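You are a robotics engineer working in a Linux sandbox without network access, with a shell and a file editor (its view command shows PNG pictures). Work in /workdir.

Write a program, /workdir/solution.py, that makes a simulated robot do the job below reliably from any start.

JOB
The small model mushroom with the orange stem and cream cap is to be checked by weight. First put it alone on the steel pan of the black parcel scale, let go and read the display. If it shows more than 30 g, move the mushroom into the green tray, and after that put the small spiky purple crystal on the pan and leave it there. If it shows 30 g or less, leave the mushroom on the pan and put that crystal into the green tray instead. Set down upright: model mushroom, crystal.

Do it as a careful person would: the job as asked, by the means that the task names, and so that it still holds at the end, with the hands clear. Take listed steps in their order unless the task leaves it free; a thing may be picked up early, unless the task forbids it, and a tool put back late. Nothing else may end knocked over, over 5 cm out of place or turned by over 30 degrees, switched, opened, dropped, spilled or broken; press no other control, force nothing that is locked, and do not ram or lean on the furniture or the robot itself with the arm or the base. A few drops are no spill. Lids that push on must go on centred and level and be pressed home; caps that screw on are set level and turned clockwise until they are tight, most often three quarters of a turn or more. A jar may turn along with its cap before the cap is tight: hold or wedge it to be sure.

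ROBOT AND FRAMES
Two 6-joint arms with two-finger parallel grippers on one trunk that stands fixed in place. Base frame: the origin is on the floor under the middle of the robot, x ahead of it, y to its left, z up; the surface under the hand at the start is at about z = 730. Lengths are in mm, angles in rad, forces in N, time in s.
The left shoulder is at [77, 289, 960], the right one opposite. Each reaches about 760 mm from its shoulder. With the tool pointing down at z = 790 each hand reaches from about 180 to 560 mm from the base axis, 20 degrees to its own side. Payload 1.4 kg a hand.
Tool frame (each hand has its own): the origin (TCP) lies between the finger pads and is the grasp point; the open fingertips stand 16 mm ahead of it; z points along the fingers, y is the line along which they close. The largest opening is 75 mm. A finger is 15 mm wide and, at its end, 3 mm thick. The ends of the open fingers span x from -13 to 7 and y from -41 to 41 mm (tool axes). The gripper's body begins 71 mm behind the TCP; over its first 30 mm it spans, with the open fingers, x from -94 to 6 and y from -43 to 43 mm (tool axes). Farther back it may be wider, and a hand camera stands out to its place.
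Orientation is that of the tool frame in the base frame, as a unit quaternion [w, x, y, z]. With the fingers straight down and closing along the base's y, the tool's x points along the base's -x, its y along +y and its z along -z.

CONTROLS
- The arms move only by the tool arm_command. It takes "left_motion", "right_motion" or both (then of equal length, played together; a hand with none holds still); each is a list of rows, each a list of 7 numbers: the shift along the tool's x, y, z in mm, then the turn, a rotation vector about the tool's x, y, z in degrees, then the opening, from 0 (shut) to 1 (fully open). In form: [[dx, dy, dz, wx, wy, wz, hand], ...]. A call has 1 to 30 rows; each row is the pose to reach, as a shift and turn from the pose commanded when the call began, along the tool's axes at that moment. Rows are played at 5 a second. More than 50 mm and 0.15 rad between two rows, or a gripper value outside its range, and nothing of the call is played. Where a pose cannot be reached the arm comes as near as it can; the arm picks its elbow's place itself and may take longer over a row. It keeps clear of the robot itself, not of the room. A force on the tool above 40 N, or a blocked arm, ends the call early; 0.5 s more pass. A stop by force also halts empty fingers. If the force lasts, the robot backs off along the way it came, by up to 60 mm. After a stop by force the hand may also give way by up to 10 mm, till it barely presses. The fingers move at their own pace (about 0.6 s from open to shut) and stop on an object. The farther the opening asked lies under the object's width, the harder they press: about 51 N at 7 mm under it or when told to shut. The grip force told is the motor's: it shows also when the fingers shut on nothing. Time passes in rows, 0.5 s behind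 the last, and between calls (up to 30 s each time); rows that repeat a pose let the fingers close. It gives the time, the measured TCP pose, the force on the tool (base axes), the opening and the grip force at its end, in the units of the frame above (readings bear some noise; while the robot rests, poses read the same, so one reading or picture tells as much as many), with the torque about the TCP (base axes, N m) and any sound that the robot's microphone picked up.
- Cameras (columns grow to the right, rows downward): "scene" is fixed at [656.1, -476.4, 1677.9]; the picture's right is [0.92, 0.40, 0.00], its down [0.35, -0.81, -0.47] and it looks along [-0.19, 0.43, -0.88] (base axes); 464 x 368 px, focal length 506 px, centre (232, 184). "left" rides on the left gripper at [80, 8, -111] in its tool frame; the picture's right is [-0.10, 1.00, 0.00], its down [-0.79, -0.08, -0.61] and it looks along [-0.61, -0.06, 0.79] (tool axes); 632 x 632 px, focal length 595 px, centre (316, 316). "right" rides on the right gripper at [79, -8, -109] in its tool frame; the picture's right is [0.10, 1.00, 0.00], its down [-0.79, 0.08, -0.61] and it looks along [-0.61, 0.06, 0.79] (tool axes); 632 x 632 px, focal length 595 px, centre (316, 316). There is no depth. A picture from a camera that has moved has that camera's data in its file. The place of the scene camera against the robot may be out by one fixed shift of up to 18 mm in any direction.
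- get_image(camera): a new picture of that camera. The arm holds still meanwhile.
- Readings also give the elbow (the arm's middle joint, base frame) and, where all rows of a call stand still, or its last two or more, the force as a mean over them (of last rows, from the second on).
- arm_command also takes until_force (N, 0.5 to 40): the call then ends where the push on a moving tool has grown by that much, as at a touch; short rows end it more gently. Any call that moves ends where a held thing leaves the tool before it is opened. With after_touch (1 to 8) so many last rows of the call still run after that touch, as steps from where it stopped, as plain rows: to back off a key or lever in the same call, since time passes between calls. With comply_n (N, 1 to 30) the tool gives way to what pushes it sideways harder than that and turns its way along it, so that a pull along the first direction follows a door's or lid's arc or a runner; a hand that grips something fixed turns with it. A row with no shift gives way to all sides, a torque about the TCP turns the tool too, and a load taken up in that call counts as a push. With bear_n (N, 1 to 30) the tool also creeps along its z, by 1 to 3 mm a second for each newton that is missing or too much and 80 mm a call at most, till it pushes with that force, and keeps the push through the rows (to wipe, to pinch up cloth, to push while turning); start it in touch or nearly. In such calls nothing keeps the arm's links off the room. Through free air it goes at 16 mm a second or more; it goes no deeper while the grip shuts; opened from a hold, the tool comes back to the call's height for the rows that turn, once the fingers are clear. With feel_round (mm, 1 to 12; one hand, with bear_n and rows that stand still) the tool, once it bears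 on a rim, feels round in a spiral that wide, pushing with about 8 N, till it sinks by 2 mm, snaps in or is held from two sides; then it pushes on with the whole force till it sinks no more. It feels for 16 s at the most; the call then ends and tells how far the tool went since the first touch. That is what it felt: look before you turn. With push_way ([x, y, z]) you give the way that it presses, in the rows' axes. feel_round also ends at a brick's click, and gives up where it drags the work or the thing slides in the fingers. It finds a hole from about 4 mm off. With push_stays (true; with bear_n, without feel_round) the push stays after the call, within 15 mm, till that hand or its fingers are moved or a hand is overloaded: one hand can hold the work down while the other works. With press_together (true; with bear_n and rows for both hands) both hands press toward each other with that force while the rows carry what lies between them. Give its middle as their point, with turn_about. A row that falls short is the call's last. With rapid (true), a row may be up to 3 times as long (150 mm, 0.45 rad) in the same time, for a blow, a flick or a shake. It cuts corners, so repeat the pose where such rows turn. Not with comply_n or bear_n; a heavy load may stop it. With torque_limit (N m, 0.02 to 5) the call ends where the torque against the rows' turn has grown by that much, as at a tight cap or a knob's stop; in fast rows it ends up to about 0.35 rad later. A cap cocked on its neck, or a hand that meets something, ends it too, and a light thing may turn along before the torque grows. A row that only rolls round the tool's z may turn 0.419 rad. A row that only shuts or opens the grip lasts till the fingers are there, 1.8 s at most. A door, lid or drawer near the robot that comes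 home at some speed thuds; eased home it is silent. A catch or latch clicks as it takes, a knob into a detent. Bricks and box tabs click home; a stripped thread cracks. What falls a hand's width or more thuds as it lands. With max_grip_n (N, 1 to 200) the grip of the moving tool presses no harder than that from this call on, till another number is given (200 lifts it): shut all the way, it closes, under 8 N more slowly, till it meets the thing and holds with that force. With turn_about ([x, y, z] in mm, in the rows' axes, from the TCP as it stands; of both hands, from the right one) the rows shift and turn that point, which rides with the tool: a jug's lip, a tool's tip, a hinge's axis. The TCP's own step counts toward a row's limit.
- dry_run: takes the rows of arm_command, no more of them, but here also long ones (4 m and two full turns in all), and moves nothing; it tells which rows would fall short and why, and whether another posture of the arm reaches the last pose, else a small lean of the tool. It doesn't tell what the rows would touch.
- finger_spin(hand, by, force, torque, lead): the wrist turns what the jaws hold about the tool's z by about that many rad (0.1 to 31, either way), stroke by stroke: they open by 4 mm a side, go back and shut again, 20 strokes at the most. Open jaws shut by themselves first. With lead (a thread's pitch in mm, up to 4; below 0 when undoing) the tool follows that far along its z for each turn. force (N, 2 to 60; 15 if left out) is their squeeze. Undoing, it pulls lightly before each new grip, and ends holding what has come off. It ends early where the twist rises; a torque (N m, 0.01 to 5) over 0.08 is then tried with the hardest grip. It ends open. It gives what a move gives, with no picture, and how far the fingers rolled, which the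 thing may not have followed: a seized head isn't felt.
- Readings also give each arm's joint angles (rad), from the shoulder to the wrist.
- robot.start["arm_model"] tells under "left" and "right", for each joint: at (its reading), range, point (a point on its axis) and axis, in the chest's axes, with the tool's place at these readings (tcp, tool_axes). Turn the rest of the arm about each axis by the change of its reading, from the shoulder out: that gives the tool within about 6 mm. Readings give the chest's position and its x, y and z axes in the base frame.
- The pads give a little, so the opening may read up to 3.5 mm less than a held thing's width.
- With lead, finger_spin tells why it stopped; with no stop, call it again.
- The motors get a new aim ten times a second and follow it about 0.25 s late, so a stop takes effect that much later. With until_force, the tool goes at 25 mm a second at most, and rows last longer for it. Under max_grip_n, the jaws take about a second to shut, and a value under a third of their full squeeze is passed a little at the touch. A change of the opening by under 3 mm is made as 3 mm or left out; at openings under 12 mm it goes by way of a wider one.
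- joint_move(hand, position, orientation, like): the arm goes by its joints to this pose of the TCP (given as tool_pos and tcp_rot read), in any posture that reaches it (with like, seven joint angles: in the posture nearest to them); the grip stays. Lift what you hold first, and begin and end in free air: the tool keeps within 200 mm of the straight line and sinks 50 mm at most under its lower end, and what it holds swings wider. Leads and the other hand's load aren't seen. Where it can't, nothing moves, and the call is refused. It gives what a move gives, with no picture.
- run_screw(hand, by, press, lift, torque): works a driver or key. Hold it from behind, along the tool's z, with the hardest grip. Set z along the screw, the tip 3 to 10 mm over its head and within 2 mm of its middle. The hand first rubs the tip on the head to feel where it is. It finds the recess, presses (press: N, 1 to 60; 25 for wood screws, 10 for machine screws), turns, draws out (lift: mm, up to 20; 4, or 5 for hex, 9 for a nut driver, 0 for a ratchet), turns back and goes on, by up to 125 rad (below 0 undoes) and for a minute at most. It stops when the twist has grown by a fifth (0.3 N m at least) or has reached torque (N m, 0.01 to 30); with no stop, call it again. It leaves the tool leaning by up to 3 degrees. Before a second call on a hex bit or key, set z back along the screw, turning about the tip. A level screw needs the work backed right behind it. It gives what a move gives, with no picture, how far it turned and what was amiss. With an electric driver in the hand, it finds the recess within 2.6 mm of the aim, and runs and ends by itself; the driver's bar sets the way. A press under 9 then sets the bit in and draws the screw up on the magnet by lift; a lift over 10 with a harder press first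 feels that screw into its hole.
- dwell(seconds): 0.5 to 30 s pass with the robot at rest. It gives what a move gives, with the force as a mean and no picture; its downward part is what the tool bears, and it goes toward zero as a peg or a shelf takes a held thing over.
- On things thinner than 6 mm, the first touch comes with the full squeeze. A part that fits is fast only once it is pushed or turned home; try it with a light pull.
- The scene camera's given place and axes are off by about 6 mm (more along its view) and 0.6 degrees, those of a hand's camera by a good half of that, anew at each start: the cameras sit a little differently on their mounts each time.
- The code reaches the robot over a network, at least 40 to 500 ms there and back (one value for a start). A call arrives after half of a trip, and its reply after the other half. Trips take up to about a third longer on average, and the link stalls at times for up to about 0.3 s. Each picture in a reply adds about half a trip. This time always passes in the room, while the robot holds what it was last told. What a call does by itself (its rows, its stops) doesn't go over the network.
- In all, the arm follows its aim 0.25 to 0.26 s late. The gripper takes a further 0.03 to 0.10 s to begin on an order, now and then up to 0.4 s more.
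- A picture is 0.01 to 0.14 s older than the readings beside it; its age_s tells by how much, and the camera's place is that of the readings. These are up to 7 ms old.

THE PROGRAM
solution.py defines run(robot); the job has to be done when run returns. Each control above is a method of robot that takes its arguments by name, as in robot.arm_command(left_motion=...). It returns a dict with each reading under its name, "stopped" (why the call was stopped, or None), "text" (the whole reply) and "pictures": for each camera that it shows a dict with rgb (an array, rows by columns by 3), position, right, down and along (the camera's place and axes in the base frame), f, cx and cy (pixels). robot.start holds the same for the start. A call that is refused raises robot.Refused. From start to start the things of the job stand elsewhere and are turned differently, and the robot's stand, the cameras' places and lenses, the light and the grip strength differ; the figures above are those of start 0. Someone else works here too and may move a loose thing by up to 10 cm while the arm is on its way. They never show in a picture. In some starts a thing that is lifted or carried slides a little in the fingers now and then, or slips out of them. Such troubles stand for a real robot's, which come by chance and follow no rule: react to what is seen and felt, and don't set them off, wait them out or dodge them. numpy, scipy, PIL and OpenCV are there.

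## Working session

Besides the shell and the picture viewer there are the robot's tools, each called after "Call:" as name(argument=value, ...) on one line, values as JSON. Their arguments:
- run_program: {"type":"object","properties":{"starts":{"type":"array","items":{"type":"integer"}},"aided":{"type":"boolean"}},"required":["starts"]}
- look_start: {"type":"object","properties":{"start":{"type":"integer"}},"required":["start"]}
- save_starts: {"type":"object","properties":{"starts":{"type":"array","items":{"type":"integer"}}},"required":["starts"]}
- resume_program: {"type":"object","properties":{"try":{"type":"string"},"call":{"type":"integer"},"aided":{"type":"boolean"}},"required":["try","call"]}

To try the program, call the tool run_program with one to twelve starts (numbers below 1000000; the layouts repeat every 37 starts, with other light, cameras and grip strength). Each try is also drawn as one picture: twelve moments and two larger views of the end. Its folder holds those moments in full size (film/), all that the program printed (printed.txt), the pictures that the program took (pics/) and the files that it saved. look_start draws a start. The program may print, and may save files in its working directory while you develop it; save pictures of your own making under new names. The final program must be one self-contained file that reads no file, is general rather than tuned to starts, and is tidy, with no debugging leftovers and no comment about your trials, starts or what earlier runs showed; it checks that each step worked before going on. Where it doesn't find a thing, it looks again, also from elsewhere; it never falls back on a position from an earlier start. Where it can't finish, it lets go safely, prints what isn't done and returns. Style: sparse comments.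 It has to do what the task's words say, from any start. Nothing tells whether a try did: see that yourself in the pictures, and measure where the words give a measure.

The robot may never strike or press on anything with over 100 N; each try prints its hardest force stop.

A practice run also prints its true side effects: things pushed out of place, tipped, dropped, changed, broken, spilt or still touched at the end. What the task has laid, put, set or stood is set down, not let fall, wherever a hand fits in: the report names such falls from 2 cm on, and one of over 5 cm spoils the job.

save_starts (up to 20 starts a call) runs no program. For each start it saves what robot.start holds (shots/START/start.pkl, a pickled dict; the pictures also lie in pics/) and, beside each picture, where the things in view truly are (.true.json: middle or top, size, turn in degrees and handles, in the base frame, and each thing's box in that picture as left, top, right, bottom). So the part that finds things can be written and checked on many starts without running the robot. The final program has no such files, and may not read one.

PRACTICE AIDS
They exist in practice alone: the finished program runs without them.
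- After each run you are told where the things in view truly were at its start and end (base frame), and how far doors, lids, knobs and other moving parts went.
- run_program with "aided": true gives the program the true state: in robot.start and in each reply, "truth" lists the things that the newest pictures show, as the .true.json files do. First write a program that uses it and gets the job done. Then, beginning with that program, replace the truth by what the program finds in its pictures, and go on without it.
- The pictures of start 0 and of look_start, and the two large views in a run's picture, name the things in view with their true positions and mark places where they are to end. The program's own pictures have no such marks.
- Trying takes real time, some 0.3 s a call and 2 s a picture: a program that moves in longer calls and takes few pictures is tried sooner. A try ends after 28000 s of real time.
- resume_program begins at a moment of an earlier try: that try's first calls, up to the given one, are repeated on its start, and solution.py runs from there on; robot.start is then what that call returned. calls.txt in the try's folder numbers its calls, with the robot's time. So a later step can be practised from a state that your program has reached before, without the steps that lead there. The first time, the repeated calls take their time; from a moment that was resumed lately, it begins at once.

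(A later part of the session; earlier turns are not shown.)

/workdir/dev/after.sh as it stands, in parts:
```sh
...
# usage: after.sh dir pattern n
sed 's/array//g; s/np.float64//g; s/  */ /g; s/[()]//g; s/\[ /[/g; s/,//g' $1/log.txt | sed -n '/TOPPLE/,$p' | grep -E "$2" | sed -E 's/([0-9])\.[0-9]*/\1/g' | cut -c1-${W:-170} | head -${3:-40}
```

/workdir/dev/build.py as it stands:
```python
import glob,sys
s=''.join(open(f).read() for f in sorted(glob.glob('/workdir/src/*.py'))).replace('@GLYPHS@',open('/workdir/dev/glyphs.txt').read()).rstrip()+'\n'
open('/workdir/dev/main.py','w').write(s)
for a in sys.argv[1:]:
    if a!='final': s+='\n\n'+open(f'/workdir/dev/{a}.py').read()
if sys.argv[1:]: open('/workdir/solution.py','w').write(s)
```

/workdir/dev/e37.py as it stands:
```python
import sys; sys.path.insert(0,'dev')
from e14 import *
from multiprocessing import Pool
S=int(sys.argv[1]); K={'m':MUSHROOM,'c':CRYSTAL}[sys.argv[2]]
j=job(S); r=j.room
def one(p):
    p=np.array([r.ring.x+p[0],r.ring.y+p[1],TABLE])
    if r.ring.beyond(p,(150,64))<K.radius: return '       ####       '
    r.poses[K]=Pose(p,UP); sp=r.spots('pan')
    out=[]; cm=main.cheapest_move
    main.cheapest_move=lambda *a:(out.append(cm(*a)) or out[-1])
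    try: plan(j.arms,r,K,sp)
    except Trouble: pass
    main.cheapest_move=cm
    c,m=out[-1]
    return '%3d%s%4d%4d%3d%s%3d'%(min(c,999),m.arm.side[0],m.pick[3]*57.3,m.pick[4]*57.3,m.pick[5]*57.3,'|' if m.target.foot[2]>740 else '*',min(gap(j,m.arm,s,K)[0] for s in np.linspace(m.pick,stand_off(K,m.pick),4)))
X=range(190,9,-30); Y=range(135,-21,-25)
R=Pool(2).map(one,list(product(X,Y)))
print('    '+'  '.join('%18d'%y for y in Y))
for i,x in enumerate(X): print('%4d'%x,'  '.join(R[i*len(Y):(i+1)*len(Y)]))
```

```bash
cd /workdir && for d in runs/049_*; do echo $d; grep -E "cheapest|grip|TROUBLE|MOVED" $d/log.txt | sed 's/array//g; s/  */ /g' | cut -c1-150; done
```

```text
runs/049_start13
 42.1 #28 cheapest_move 7.6 ('right', ([ 515.8, -182. , 768.9, 40.5, -28.6, 0. ]), ([411.6, 67.3, 786.9, 84.9, -28.6, 0. ]))
 56.6 #39 grip 0 44.2 [ 515.8 -178.1 774.4]
 57.8 #41 check_hold grip in tool [-8.9 2.6 -5.7] axis [-2.6 4.3] foot [ 519.2 -174.2 752. ] true ([527.0, -165.0, 780.0], 5, -47.0)
 62.6 #43 check_hold grip in tool [-8.9 2.6 -5.7] axis [0.6 0.1] foot [405.2 76. 773.6] true ([416.0, 84.0, 800.0], 1, -4.0)
 64.7 #46 check_hold grip in tool [-8.9 2.5 -5.7] axis [ 0.2 -0.4] foot [405.7 77.6 760. ] true ([416.0, 85.0, 786.0], 0, -4.0)
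 71.8 #53 grip 53.2 53.3 [408.7 64.9 793. ]
 73.2 #54 grip 66.0 66.3 [408.5 64.2 790.2]
runs/049_start16
 40.6 #28 cheapest_move 7.6 ('right', ([ 479. , -181.9, 768.9, 29. , -28.6, 0. ]), ([428.6, 75.3, 786.9, 84.1, -28.6, 0. ]))
 52.6 #39 grip 0 44.2 [ 482. -177.3 773.6]
 53.9 #41 check_hold grip in tool [-5.6 1.1 -6.3] axis [-2.3 5.3] foot [ 487. -175.2 757.3] true ([480.0, -170.0, 785.0], 6, 3.0)
 58.4 #43 check_hold grip in tool [-6.1 1.1 -4.3] axis [ 2.7 -2.9] foot [420.7 87.4 773.1] true ([418.0, 89.0, 800.0], 4, 59.0)
 62.4 #47 check_hold grip in tool [-6. 1.1 -4.4] axis [0.1 0.3] foot [423. 84.5 774.1] true ([419.0, 88.0, 801.0], 1, 60.0)
 65.0 #50 check_hold grip in tool [-5.7 0.9 -5. ] axis [ 0.4 -0.1] foot [421.9 83.3 754.7] true ([417.0, 87.0, 780.0], 0, 60.0)
 71.1 #55 grip 52.5 52.5 [423.9 76.8 793.9]
 72.5 #56 grip 66.0 65.5 [423.9 77. 794. ]
runs/049_start20
 42.5 #30 cheapest_move 9.3 ('right', ([ 617.9, -139. , 768.9, 117.2, -28.6, 0. ]), ([483.2, 139.6, 786.9, 122.3, -28.6, 0. ]))
 57.0 #39 grip 0 42.1 [ 619.9 -134.1 772.6]
 59.3 #42 check_hold grip in tool [-11.9 0.5 -6.5] axis [-1.2 -0.3] foot [ 613.6 -124.2 759.2] true ([612.0, -130.0, 786.0], 0, 14.0)
 64.9 #44 check_hold grip in tool [-11.9 0.5 -6.5] axis [0.6 0.3] foot [466.9 142.1 771.2] true ([465.0, 135.0, 796.0], 2, 19.0)
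 67.0 #47 check_hold grip in tool [-11.9 0.5 -6.5] axis [0.3 0.3] foot [468.8 141.9 757.3] true ([466.0, 136.0, 782.0], 2, 19.0)
 73.5 #53 grip 50.9 50.8 [482.5 136.6 791.8]
 75.0 #54 grip 66.0 65.8 [479.7 133.3 786.5]
runs/049_start21
 50.2 #32 cheapest_move 8.1 ('right', ([538.4, -77.1, 768. , -0.9, 28.6, 5. ]), ([470.2, 149.6, 786. , -28.5, 28.6, 5. ]))
 72.0 #46 grip 0 43.7 [540.7 -68.2 771.8]
 73.4 #48 check_hold grip in tool [-10.5 -1.3 -4.8] axis [ 0.5 -4.8] foot [543.9 -70.4 748.3] true ([535.0, -78.0, 778.0], 5, -155.0)
 77.4 #49 follow TROUBLE the right arm stopped: stopped in row 6 (right hand): the held thing left the tool; the commanded pose is now the measured on
 77.4 #49 place TROUBLE the right arm stopped: stopped in row 6 (right hand): the held thing left the tool; the commanded pose is now the measured one
 78.8 #50 grip 0 0.0 [536.6 25. 823.3]
 83.5 #52 grip 75.0 74.7 [511.4 5.5 878.8]
 92.6 #56 cheapest_move 19.5 ('left', ([521.5, 39.2, 755.6, -70.3, 0. , 44.3]), ([ 482.7, 153.8, 795.4, -108.3, 0. , -40. ]))
 92.6 #56 cheapest_move 19.5 ('left', ([521.5, 39.2, 755.6, -70.3, 0. , 44.3]), ([ 482.7, 153.8, 795.4, -108.3, 0. , -40. ]))
122.7 #71 grip 0 48.1 [526.4 34.2 761.8]
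124.2 #72 check_hold grip in tool [-1.7 0.1 5.3] axis [-17.9 54.1] foot [539.4 -12.1 777.1] true ([517.0, 18.0, 775.0], 83, -164.0)
130.4 #73 check_hold grip in tool [-1.7 0.1 5.3] axis [0.7 0.6] foot [467.7 136.4 770.9] true ([456.0, 140.0, 796.0], 1, 132.0)
133.4 #76 check_hold grip in tool [-1.7 0.1 5.3] axis [0.1 0.1] foot [473.1 142.9 774.2] true ([461.0, 144.0, 798.0], 0, 133.0)
135.0 #78 check_hold grip in tool [-1.7 0.1 5.3] axis [-0.2 0.4] foot [473.8 141.6 760.4] true ([462.0, 143.0, 785.0], 0, 133.0)
142.6 #85 grip 57.1 57.0 [470.8 143. 804.4]
144.2 #86 grip 66.0 66.2 [470.6 142.6 804.4]
```

```bash
cd /workdir && for d in runs/*_start21; do echo $d $(grep -c "left the tool" $d/printed.txt) $(tail -1 $d/printed.txt | cut -c1-60); done; python3 dev/build.py dbg resume; for s in 6 26 24; do python3 dev/e37.py $s m; done
```

```text
runs/015_start21 0 Done.
runs/049_start21 1 Done.
                   135                 110                  85                  60                  35                  10                 -15
 190  12r -38   0 40| 60    8r -15   0 30| 24   12r  69   0 45| 14   10r  66   0 45| 19    8r  51   0 40| 15    7r  49   0 40| 30    6r  34   0 35| 32
 160   6r -37   0 35| 41    7r -40   0 30| 24   14r -55   0 35| 19   22r  42   0 15* 11   16r  27  28 30|  9   10r  49  14 45| 17    8r  46   0 35| 23
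 130   7r -49   0 30| 26   13r -52   0 35| 10   11r   7 -28 15| 16   52r  54   0  5* -2   71r  39   0  5* -6   28r  61  14 50|  5    9r  46  14 35| 17
 100  16l -69   0 55| 32   14r  23 -14  5| 13   25r  20 -28  0|  4  100r  17 -28 -5| -3  160r -47   0 -5*-10         ####          38r  59  14 40|  1
  70  13l -83   0 55| 49   12l -85  14 50| 31   28l -99  28 55| 12         ####                ####                ####                ####       
  40   8r -46   0 45| 27   14l -49   0 50| 18         ####                ####                ####                ####                ####       
  10  10l -50   0 40| 40    8l -51   0 45| 30   12r -52   0 50| 19         ####                ####                ####                ####       
                   135                 110                  85                  60                  35                  10                 -15
 190  12r -14   0 45| 25   16r -28   0 50| 25   14r -31   0 50| 10   21r -45   0 50| 16   22r -48   0 50|  4   16r  37   0 45| 10   11r  34   0 45| 15
 160   8r -13   0 40| 14   13r -28   0 40| 13   18r -43   0 50|  9   24r -33 -28 55|  7   47r  64   0 55|  0   22r  62   0 55| 11    9r  47   0 50| 22
 130   9r -38   0 35| 24   18r -53   0 40| 10   21r   7 -28 20| 11   71r   4 -28 20| -3  105r  27  28 35|-14   46r  49  14 45|  0   11r  46  14 50| 16
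 100   9r -24 -14 35| 18   13r  34 -28  5| 18   51r  32 -28  5|  2  140r -45 -28 55|-18  201r  52  28 55|-18         ####          46r  46  14 40| -1
  70   9r -61   0 50| 30   18r -76  14 45| 19   53r  57 -28-20|  1         ####                ####                ####                ####       
  40   7r -60   0 45| 40   11r -63   0 45| 22         ####                ####                ####                ####                ####       
  10   7r -60   0 35| 41    8r -38   0 50| 26   20r -53   0 50| 19         ####                ####                ####                ####       
                   135                 110                  85                  60                  35                  10                 -15
 190   7r  -4   0 30| 34    8r -20   0 15| 41    8r -60   0 20| 45    7r  49   0 15| 28    6r  34   0 15| 26    6r  56   0 30| 34    6r  41   0 25| 40
 160   6r -29   0 25| 35    6r -19   0 15| 23    9r  64   0  5| 29    9r  49   0 10| 15   11r  34   0 10| 13   12r -56   0  5| 16    7r  53   0 30| 24
 130   6r -41   0 25| 25   11r  -7   0  5| 12   13r  52  14 10| 14   20r  36  14  5| 11   41r  33  14  5| -1   24r   5  28  5| 10    9r  52  14 35| 20
 100  11r   9   0  5| 11   13r  18 -14  0| 15   18r  27 -28-10| 11   70r  11 -28-10| -3  110r -28 -14 -5| -4         ####          36r   2  28  5|  4
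  70   9l -52   0 50| 21   10l -91  14 55| 33   32l -92  28 55| 12         ####                ####                ####                ####       
  40   7l -54   0 45| 33    9r -68   0 45| 26         ####                ####                ####                ####                ####       
  10   7r -51   0 35| 33    7l -70   0 50| 35   13r -46   0 50| 14         ####                ####                ####                ####       
```

Call:
resume_program(try="047_start28", call=38, aided=true)

```text
start 28: the program ran to its end; ended at 322 s after 153 calls; force stops 0; side effects: none; picture: runs/050_start28/film.png
truly, at the start (base frame, mm): model mushroom middle [539.0, -185.0, 761.0], turned 75.0 degrees; parcel scale pan top [468.0, 140.0, 748.0], turned -90.0 degrees; finished parts tray middle [711.0, 117.0, 740.0], turned -98.0 degrees; model crystal middle [544.0, -17.0, 751.0], turned -9.0 degrees; parcel scale tare button middle [364.0, 85.0, 749.0], slid to -0.0 (shut 0.0, open 2.0); parcel scale middle [450.0, 140.0, 739.0], turned -90.0 degrees; ring diorama middle [450.0, -315.0, 829.0], turned -142.0 degrees; model cat middle [370.0, -218.0, 750.0], turned -126.0 degrees; model penguin middle [385.0, -100.0, 747.0], turned -144.0 degrees; model frog middle [450.0, -110.0, 745.0], turned -142.0 degrees; model turtle middle [386.0, -158.0, 738.0], turned -121.0 degrees
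truly, at the end (base frame, mm): model mushroom middle [556.0, -242.0, 761.0], turned 75.0 degrees; parcel scale pan top [468.0, 140.0, 748.0], turned -90.0 degrees; finished parts tray middle [711.0, 117.0, 740.0], turned -98.0 degrees; model crystal middle [544.0, -17.0, 751.0], turned -9.0 degrees; ring diorama middle [444.0, -317.0, 829.0], turned -141.0 degrees; model cat middle [370.0, -218.0, 750.0], turned -126.0 degrees
truly, parts that move: parcel scale tare button slides from 0 (shut) to 2 (open) mm: -0 at the start, -0 to -0 on the way, -0 at the end; first jointed lizard sixth link turns from -30 (shut) to 30 (open) degrees: -14 at the start, -14 to -14 on the way, -14 at the end; first jointed lizard fifth link turns from -30 (shut) to 30 (open) degrees: -22 at the start, -22 to -22 on the way, -22 at the end; second jointed lizard sixth link turns from -30 (shut) to 30 (open) degrees: -14 at the start, -14 to -14 on the way, -14 at the end; second jointed lizard fifth link turns from -30 (shut) to 30 (open) degrees: -22 at the start, -22 to -22 on the way, -22 at the end; first jointed lizard fourth link turns from -30 (shut) to 30 (open) degrees: -16 at the start, -16 to -16 on the way, -16 at the end; second jointed lizard fourth link turns from -30 (shut) to 30 (open) degrees: -16 at the start, -16 to -16 on the way, -16 at the end; first jointed lizard third link turns from -30 (shut) to 30 (open) degrees: 8 at the start, 8 to 8 on the way, 8 at the end
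Trying again: the mushroom is not where it was.
Trying again: the mushroom is not where it was.
Trying again: the mushroom is not where it was.
Trying again: the mushroom is not where it was.
Trying again: the mushroom is not where it was.
Trying again: the mushroom is not where it was.
Trying again: the mushroom is not where it was.
Trying again: the mushroom is not where it was.
Stopped: the mushroom could not be brought to the pan. Not done: weighing the mushroom; putting the mushroom and the crystal where the weight says.
```

```bash
cd /workdir && for d in runs/050_*; do awk '/find_outline/{p=1} p{print} /bring ok/{exit}' $d/log.txt | grep -E "outline|cheapest|grip|TROUBLE|MOVED|measure|route" | sed 's/array//g; s/  */ /g; s/np.float64//g' | cut -c1-170; done
```

```text
108.6 #40 find_outline Place(x=(464.92458318256894), y=(-314.127027861541), yaw=(0.6494127594643482)) [-2.4 -0.3 -0.8]
108.6 #40 route [ 340.4 -452.2 1004.8 4.2 -0.3 15.6] [ 344. -456.7 1051.3 -20.1 0. 23. ] cost [0.3 0.1 0. ]
112.3 #42 cheapest_move 42.0 ('right', ([ 566.7, -250.9, 768.9, 18.7, -28.6, 0. ]), ([496. , 134.8, 786.9, 133.5, -28.6, 0. ]))
112.3 #42 cheapest_move 42.0 ('right', ([ 566.7, -250.9, 768.9, 18.7, -28.6, 0. ]), ([496. , 134.8, 786.9, 133.5, -28.6, 0. ]))
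112.3 #42 route [ 292.5 -319.7 1038. -25. -0.2 26.9] [511.1 -82.2 893.3 54.6 -28.6 4.4] cost [ 0. 0.1 16.7]
120.4 #44 measure mushroom (([ 569.6, -242.7, 731.2]), ([0., 0.])) exp [ 577. -243.9 730. ] true ([556.0, -242.0, 761.0], 0, 76.0)
121.6 #45 MOVED ring diorama [450.0, -315.0, 829.0] [448.0, -316.0, 829.0]
122.4 #46 MOVED ring diorama [448.0, -316.0, 829.0] [447.0, -315.0, 829.0]
122.4 #47 measure mushroom (([ 569.5, -241.5, 731.7]), ([0., 0.])) exp [ 569.6 -242.7 731.2] true ([556.0, -242.0, 761.0], 0, 76.0)
124.6 #48 MOVED ring diorama [447.0, -315.0, 829.0] [446.0, -316.0, 829.0]
124.6 #49 measure mushroom None exp [ 569.5 -241.5 731.7] true ([556.0, -242.0, 761.0], 0, 76.0)
124.6 #49 pick TROUBLE the mushroom is not where it was
129.4 #51 grip 75.0 75.0 [ 546.6 -235.9 835. ]
129.4 #51 route [ 573.1 -181.3 907. 28.8 -28.5 16.1] [ 363.6 -485.1 1102. -35.4 0. 28.3] cost [31.6 0.1 0. ]
134.2 #53 route [ 333.7 -373.9 1009. -32.4 -0.3 14.4] [ 410.4 -239.2 968. -14. 0. 17.7] cost [0. 0. 0.1]
137.8 #55 measure mushroom (([ 568.6, -240.8, 730.6]), ([0., 0.])) exp [ 576.9 -243.9 730. ] true ([556.0, -242.0, 761.0], 0, 75.0)
137.8 #55 cheapest_move 45.4 ('right', ([ 558.3, -247.9, 768.9, 19.1, -28.6, 0. ]), ([496. , 134.8, 786.9, 133.5, -28.6, 0. ]))
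137.8 #55 cheapest_move 45.4 ('right', ([ 558.3, -247.9, 768.9, 19.1, -28.6, 0. ]), ([496. , 134.8, 786.9, 133.5, -28.6, 0. ]))
137.8 #55 route [484.2 -38.8 939.5 13.3 -0.4 27.8] [ 537.2 -164. 908.3 45.6 -28.6 0.1] cost [ 0.1 0.3 27. ]
147.3 #57 measure mushroom (([ 570.1, -243.9, 731.3]), ([0., 0.])) exp [ 568.6 -240.8 730. ] true ([556.0, -242.0, 761.0], 0, 75.0)
150.4 #60 MOVED ring diorama [446.0, -316.0, 829.0] [445.0, -316.0, 829.0]
151.3 #62 measure mushroom (([ 570. , -242. , 731.8]), ([0., 0.])) exp [ 570.1 -243.9 731.3] true ([556.0, -242.0, 761.0], 0, 75.0)
153.4 #64 measure mushroom None exp [ 570. -242. 731.8] true ([556.0, -242.0, 761.0], 0, 75.0)
153.4 #64 pick TROUBLE the mushroom is not where it was
158.2 #66 grip 75.0 75.0 [ 544.2 -234.9 831. ]
158.2 #66 route [ 547.9 -184.9 959.9 43.3 -28.8 9.8] [ 257.5 -448. 994.2 -28.5 0. 10.5] cost [35.1 0.1 0. ]
163.2 #68 route [ 291.2 -403. 991.9 -28.3 -0. 11.9] [ 366.7 -263. 931.6 -9.3 0. 15.8] cost [0. 0. 0.1]
166.8 #70 measure mushroom (([ 568.6, -241. , 730.6]), ([0., 0.])) exp [ 576.9 -243.9 730. ] true ([556.0, -242.0, 761.0], 0, 75.0)
166.8 #70 cheapest_move 47.7 ('right', ([ 558.4, -248.1, 768.9, 19.1, -28.6, 0. ]), ([496. , 134.8, 786.9, 133.5, -28.6, 0. ]))
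166.8 #70 cheapest_move 47.7 ('right', ([ 558.4, -248.1, 768.9, 19.1, -28.6, 0. ]), ([496. , 134.8, 786.9, 133.5, -28.6, 0. ]))
166.8 #70 route [409.8 -95. 908.5 -6.4 -9.7 6.9] [ 534. -179.5 882.6 25.8 -19.2 9.1] cost [ 0.1 0.1 27.1]
174.7 #72 measure mushroom (([ 570.6, -243.9, 731.5]), ([0., 0.])) exp [ 568.6 -241. 730. ] true ([556.0, -242.0, 761.0], 0, 75.0)
176.7 #74 measure mushroom None exp [ 570.6 -243.9 731.5] true ([556.0, -242.0, 761.0], 0, 75.0)
176.7 #74 pick TROUBLE the mushroom is not where it was
181.4 #76 grip 75.0 75.0 [ 545.6 -233. 833.4]
181.4 #76 route [ 593.1 -200.6 946.3 43.6 -28.7 12.9] [ 423. -321.7 1074.8 -18.5 0. 26.2] cost [26.4 0.3 0. ]
186.8 #78 route [ 291.9 -403.9 993. -28.5 -0.1 12.5] [ 367.6 -262.7 931.6 -9.3 0. 15.8] cost [0. 0. 0.1]
190.4 #80 measure mushroom (([ 568.7, -240.9, 730.5]), ([0., 0.])) exp [ 577.8 -243.5 730. ] true ([556.0, -242.0, 761.0], 0, 75.0)
190.4 #80 cheapest_move 49.4 ('right', ([ 558.5, -248. , 768.9, 19.1, -28.6, 0. ]), ([496. , 134.8, 786.9, 133.5, -28.6, 0. ]))
190.4 #80 cheapest_move 49.4 ('right', ([ 558.5, -248. , 768.9, 19.1, -28.6, 0. ]), ([496. , 134.8, 786.9, 133.5, -28.6, 0. ]))
190.4 #80 route [ 406. -166.5 862.8 1.2 -9.9 -1.8] [ 531.5 -109. 855.6 34.6 -19.2 10.6] cost [ 0.1 0.1 26.9]
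199.2 #82 measure mushroom (([ 570.4, -243. , 731.3]), ([0., 0.])) exp [ 568.7 -240.9 730. ] true ([556.0, -242.0, 761.0], 0, 75.0)
201.3 #85 measure mushroom (([ 570. , -241.7, 731.6]), ([0., 0.])) exp [ 570.4 -243. 731.3] true ([556.0, -242.0, 761.0], 0, 75.0)
203.5 #87 measure mushroom None exp [ 570. -241.7 731.6] true ([556.0, -242.0, 761.0], 0, 75.0)
203.5 #87 pick TROUBLE the mushroom is not where it was
208.2 #89 grip 75.0 75.0 [ 546.3 -233.6 829.6]
208.2 #89 route [ 559. -172.2 964.7 44.7 -29.2 10.9] [ 259. -453.7 989.7 -34.3 0. 10.1] cost [29. 0.1 0. ]
213.2 #91 route [ 290.7 -403.6 992. -28.2 -0.5 12.3] [ 367.6 -262.7 931.6 -9.3 0. 15.8] cost [0. 0. 0.1]
216.8 #93 measure mushroom (([ 568.7, -240.9, 730.4]), ([0., 0.])) exp [ 577.8 -243.5 730. ] true ([556.0, -242.0, 761.0], 0, 75.0)
216.8 #93 cheapest_move 51.2 ('right', ([ 558.5, -248. , 768.9, 19.1, -28.6, 0. ]), ([496. , 134.8, 786.9, 133.5, -28.6, 0. ]))
216.8 #93 cheapest_move 51.2 ('right', ([ 558.5, -248. , 768.9, 19.1, -28.6, 0. ]), ([496. , 134.8, 786.9, 133.5, -28.6, 0. ]))
216.8 #93 route [ 420.7 -108.5 864.4 6.3 -9.7 -2.2] [ 544.9 -119.2 827.7 40.5 -19.2 11. ] cost [ 0.1 0. 26.7]
224.8 #95 measure mushroom (([ 570. , -243.1, 731.4]), ([0., 0.])) exp [ 568.7 -240.9 730. ] true ([556.0, -242.0, 761.0], 0, 75.0)
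226.8 #97 MOVED ring diorama [445.0, -316.0, 829.0] [444.0, -317.0, 829.0]
229.9 #101 measure mushroom (([ 570. , -243. , 731.1]), ([0., 0.])) exp [ 570. -243.1 731.4] true ([556.0, -242.0, 761.0], 0, 75.0)
231.9 #103 measure mushroom None exp [ 570. -243. 731.1] true ([556.0, -242.0, 761.0], 0, 75.0)
231.9 #103 pick TROUBLE the mushroom is not where it was
236.6 #105 grip 75.0 75.0 [ 547.5 -234.8 830.3]
236.6 #105 route [ 537.2 -161.1 912.5 38.6 -28.8 5.5] [ 340.2 -371.1 1011.8 3.7 0. 14.7] cost [28.8 1. 0. ]
241.7 #107 route [ 341.7 -364.8 997.2 -34.6 -0.3 17.3] [ 375.2 -268.8 984.1 -14.1 0. 15. ] cost [0. 0. 0.1]
245.3 #109 measure mushroom (([ 568.9, -240.9, 730.6]), ([0., 0.])) exp [ 577.4 -242.9 730. ] true ([556.0, -242.0, 761.0], 0, 75.0)
245.3 #109 cheapest_move 53.1 ('right', ([ 558.6, -248. , 768.9, 19.1, -28.6, 0. ]), ([496. , 134.8, 786.9, 133.5, -28.6, 0. ]))
245.3 #109 cheapest_move 53.1 ('right', ([ 558.6, -248. , 768.9, 19.1, -28.6, 0. ]), ([496. , 134.8, 786.9, 133.5, -28.6, 0. ]))
245.3 #109 route [ 416.1 -165.5 857.2 -6. -9.7 -2.4] [ 534.3 -129.9 843.4 34.6 -19.2 9.8] cost [ 0.5 0.2 26.5]
253.0 #111 measure mushroom (([ 570.5, -243.1, 731.4]), ([0., 0.])) exp [ 568.9 -240.9 730. ] true ([556.0, -242.0, 761.0], 0, 75.0)
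255.9 #115 measure mushroom (([ 570.8, -241.5, 731.6]), ([0., 0.])) exp [ 570.5 -243.1 731.4] true ([556.0, -242.0, 761.0], 0, 75.0)
257.9 #117 measure mushroom None exp [ 570.8 -241.5 731.6] true ([556.0, -242.0, 761.0], 0, 75.0)
257.9 #117 pick TROUBLE the mushroom is not where it was
262.6 #119 grip 75.0 75.0 [ 548.3 -231.4 831.4]
262.6 #119 route [ 569.4 -159.1 917.5 47.1 -28.6 10.9] [ 411.1 -306.5 1115.8 -14.5 0. 33.1] cost [22.1 0.1 0. ]
268.1 #121 route [ 301.6 -407.3 978.9 -25.5 -0.4 11.1] [ 376.3 -263.8 932.7 -20. 0. 16.7] cost [0. 0. 0.1]
271.8 #123 measure mushroom (([ 568.5, -240.8, 730.4]), ([0., 0.])) exp [ 577.8 -243.5 730. ] true ([556.0, -242.0, 761.0], 0, 75.0)
271.8 #123 cheapest_move 55.8 ('right', ([ 558.2, -247.9, 768.9, 19.1, -28.6, 0. ]), ([496. , 134.8, 786.9, 133.5, -28.6, 0. ]))
271.8 #123 cheapest_move 55.8 ('right', ([ 558.2, -247.9, 768.9, 19.1, -28.6, 0. ]), ([496. , 134.8, 786.9, 133.5, -28.6, 0. ]))
271.8 #123 route [ 405.1 -164.6 862.5 1.3 -9.7 -1.8] [ 530.9 -108. 855.5 34.7 -19.2 10.6] cost [ 0.1 0.1 27.2]
279.3 #125 measure mushroom (([ 569.9, -243.1, 731.2]), ([0., 0.])) exp [ 568.5 -240.8 730. ] true ([556.0, -242.0, 761.0], 0, 75.0)
282.2 #129 measure mushroom (([ 570.4, -241.3, 731.6]), ([0., 0.])) exp [ 569.9 -243.1 731.2] true ([556.0, -242.0, 761.0], 0, 75.0)
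284.2 #131 measure mushroom None exp [ 570.4 -241.3 731.6] true ([556.0, -242.0, 761.0], 0, 75.0)
284.2 #131 pick TROUBLE the mushroom is not where it was
288.9 #133 grip 75.0 75.0 [ 548.8 -234.4 833.8]
288.9 #133 route [ 595.6 -244.5 935.9 38.9 -28.8 10.9] [ 412.8 -316.2 1090. -30.3 0. 29.4] cost [25.1 0.2 0.1]
294.2 #135 route [ 342.5 -365.4 996.8 -34.9 -0.4 17.1] [ 374.9 -269.6 984.1 -14.2 0. 15. ] cost [0. 0. 0.1]
297.8 #137 measure mushroom (([ 568.9, -240.8, 730.6]), ([0., 0.])) exp [ 576.9 -243.9 730. ] true ([556.0, -242.0, 761.0], 0, 75.0)
297.8 #137 cheapest_move 56.7 ('right', ([ 558.7, -247.9, 768.9, 19.1, -28.6, 0. ]), ([496. , 134.8, 786.9, 133.5, -28.6, 0. ]))
297.8 #137 cheapest_move 56.7 ('right', ([ 558.7, -247.9, 768.9, 19.1, -28.6, 0. ]), ([496. , 134.8, 786.9, 133.5, -28.6, 0. ]))
297.8 #137 route [ 416.3 -165.3 857.7 -5.9 -9.7 -2.2] [ 534.5 -129.7 843.6 34.7 -19.2 9.9] cost [ 0.4 0.2 26.3]
305.4 #139 measure mushroom (([ 570. , -243.2, 731.2]), ([0., 0.])) exp [ 568.9 -240.8 730. ] true ([556.0, -242.0, 761.0], 0, 75.0)
309.9 #145 measure mushroom (([ 570.8, -242.4, 731.5]), ([0., 0.])) exp [ 570. -243.2 731.2] true ([556.0, -242.0, 761.0], 0, 75.0)
311.9 #147 measure mushroom None exp [ 570.8 -242.4 731.5] true ([556.0, -242.0, 761.0], 0, 75.0)
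311.9 #147 pick TROUBLE the mushroom is not where it was
316.5 #149 grip 75.0 75.0 [ 547.8 -235.1 832.8]
316.5 #149 bring TROUBLE the mushroom could not be brought to the pan
316.5 #149 route [ 595.3 -202.8 945.7 41.7 -29.1 14.1] [ 423. -321.7 1074.8 -18.5 0. 26.2] cost [28.8 0.2 0. ]
```

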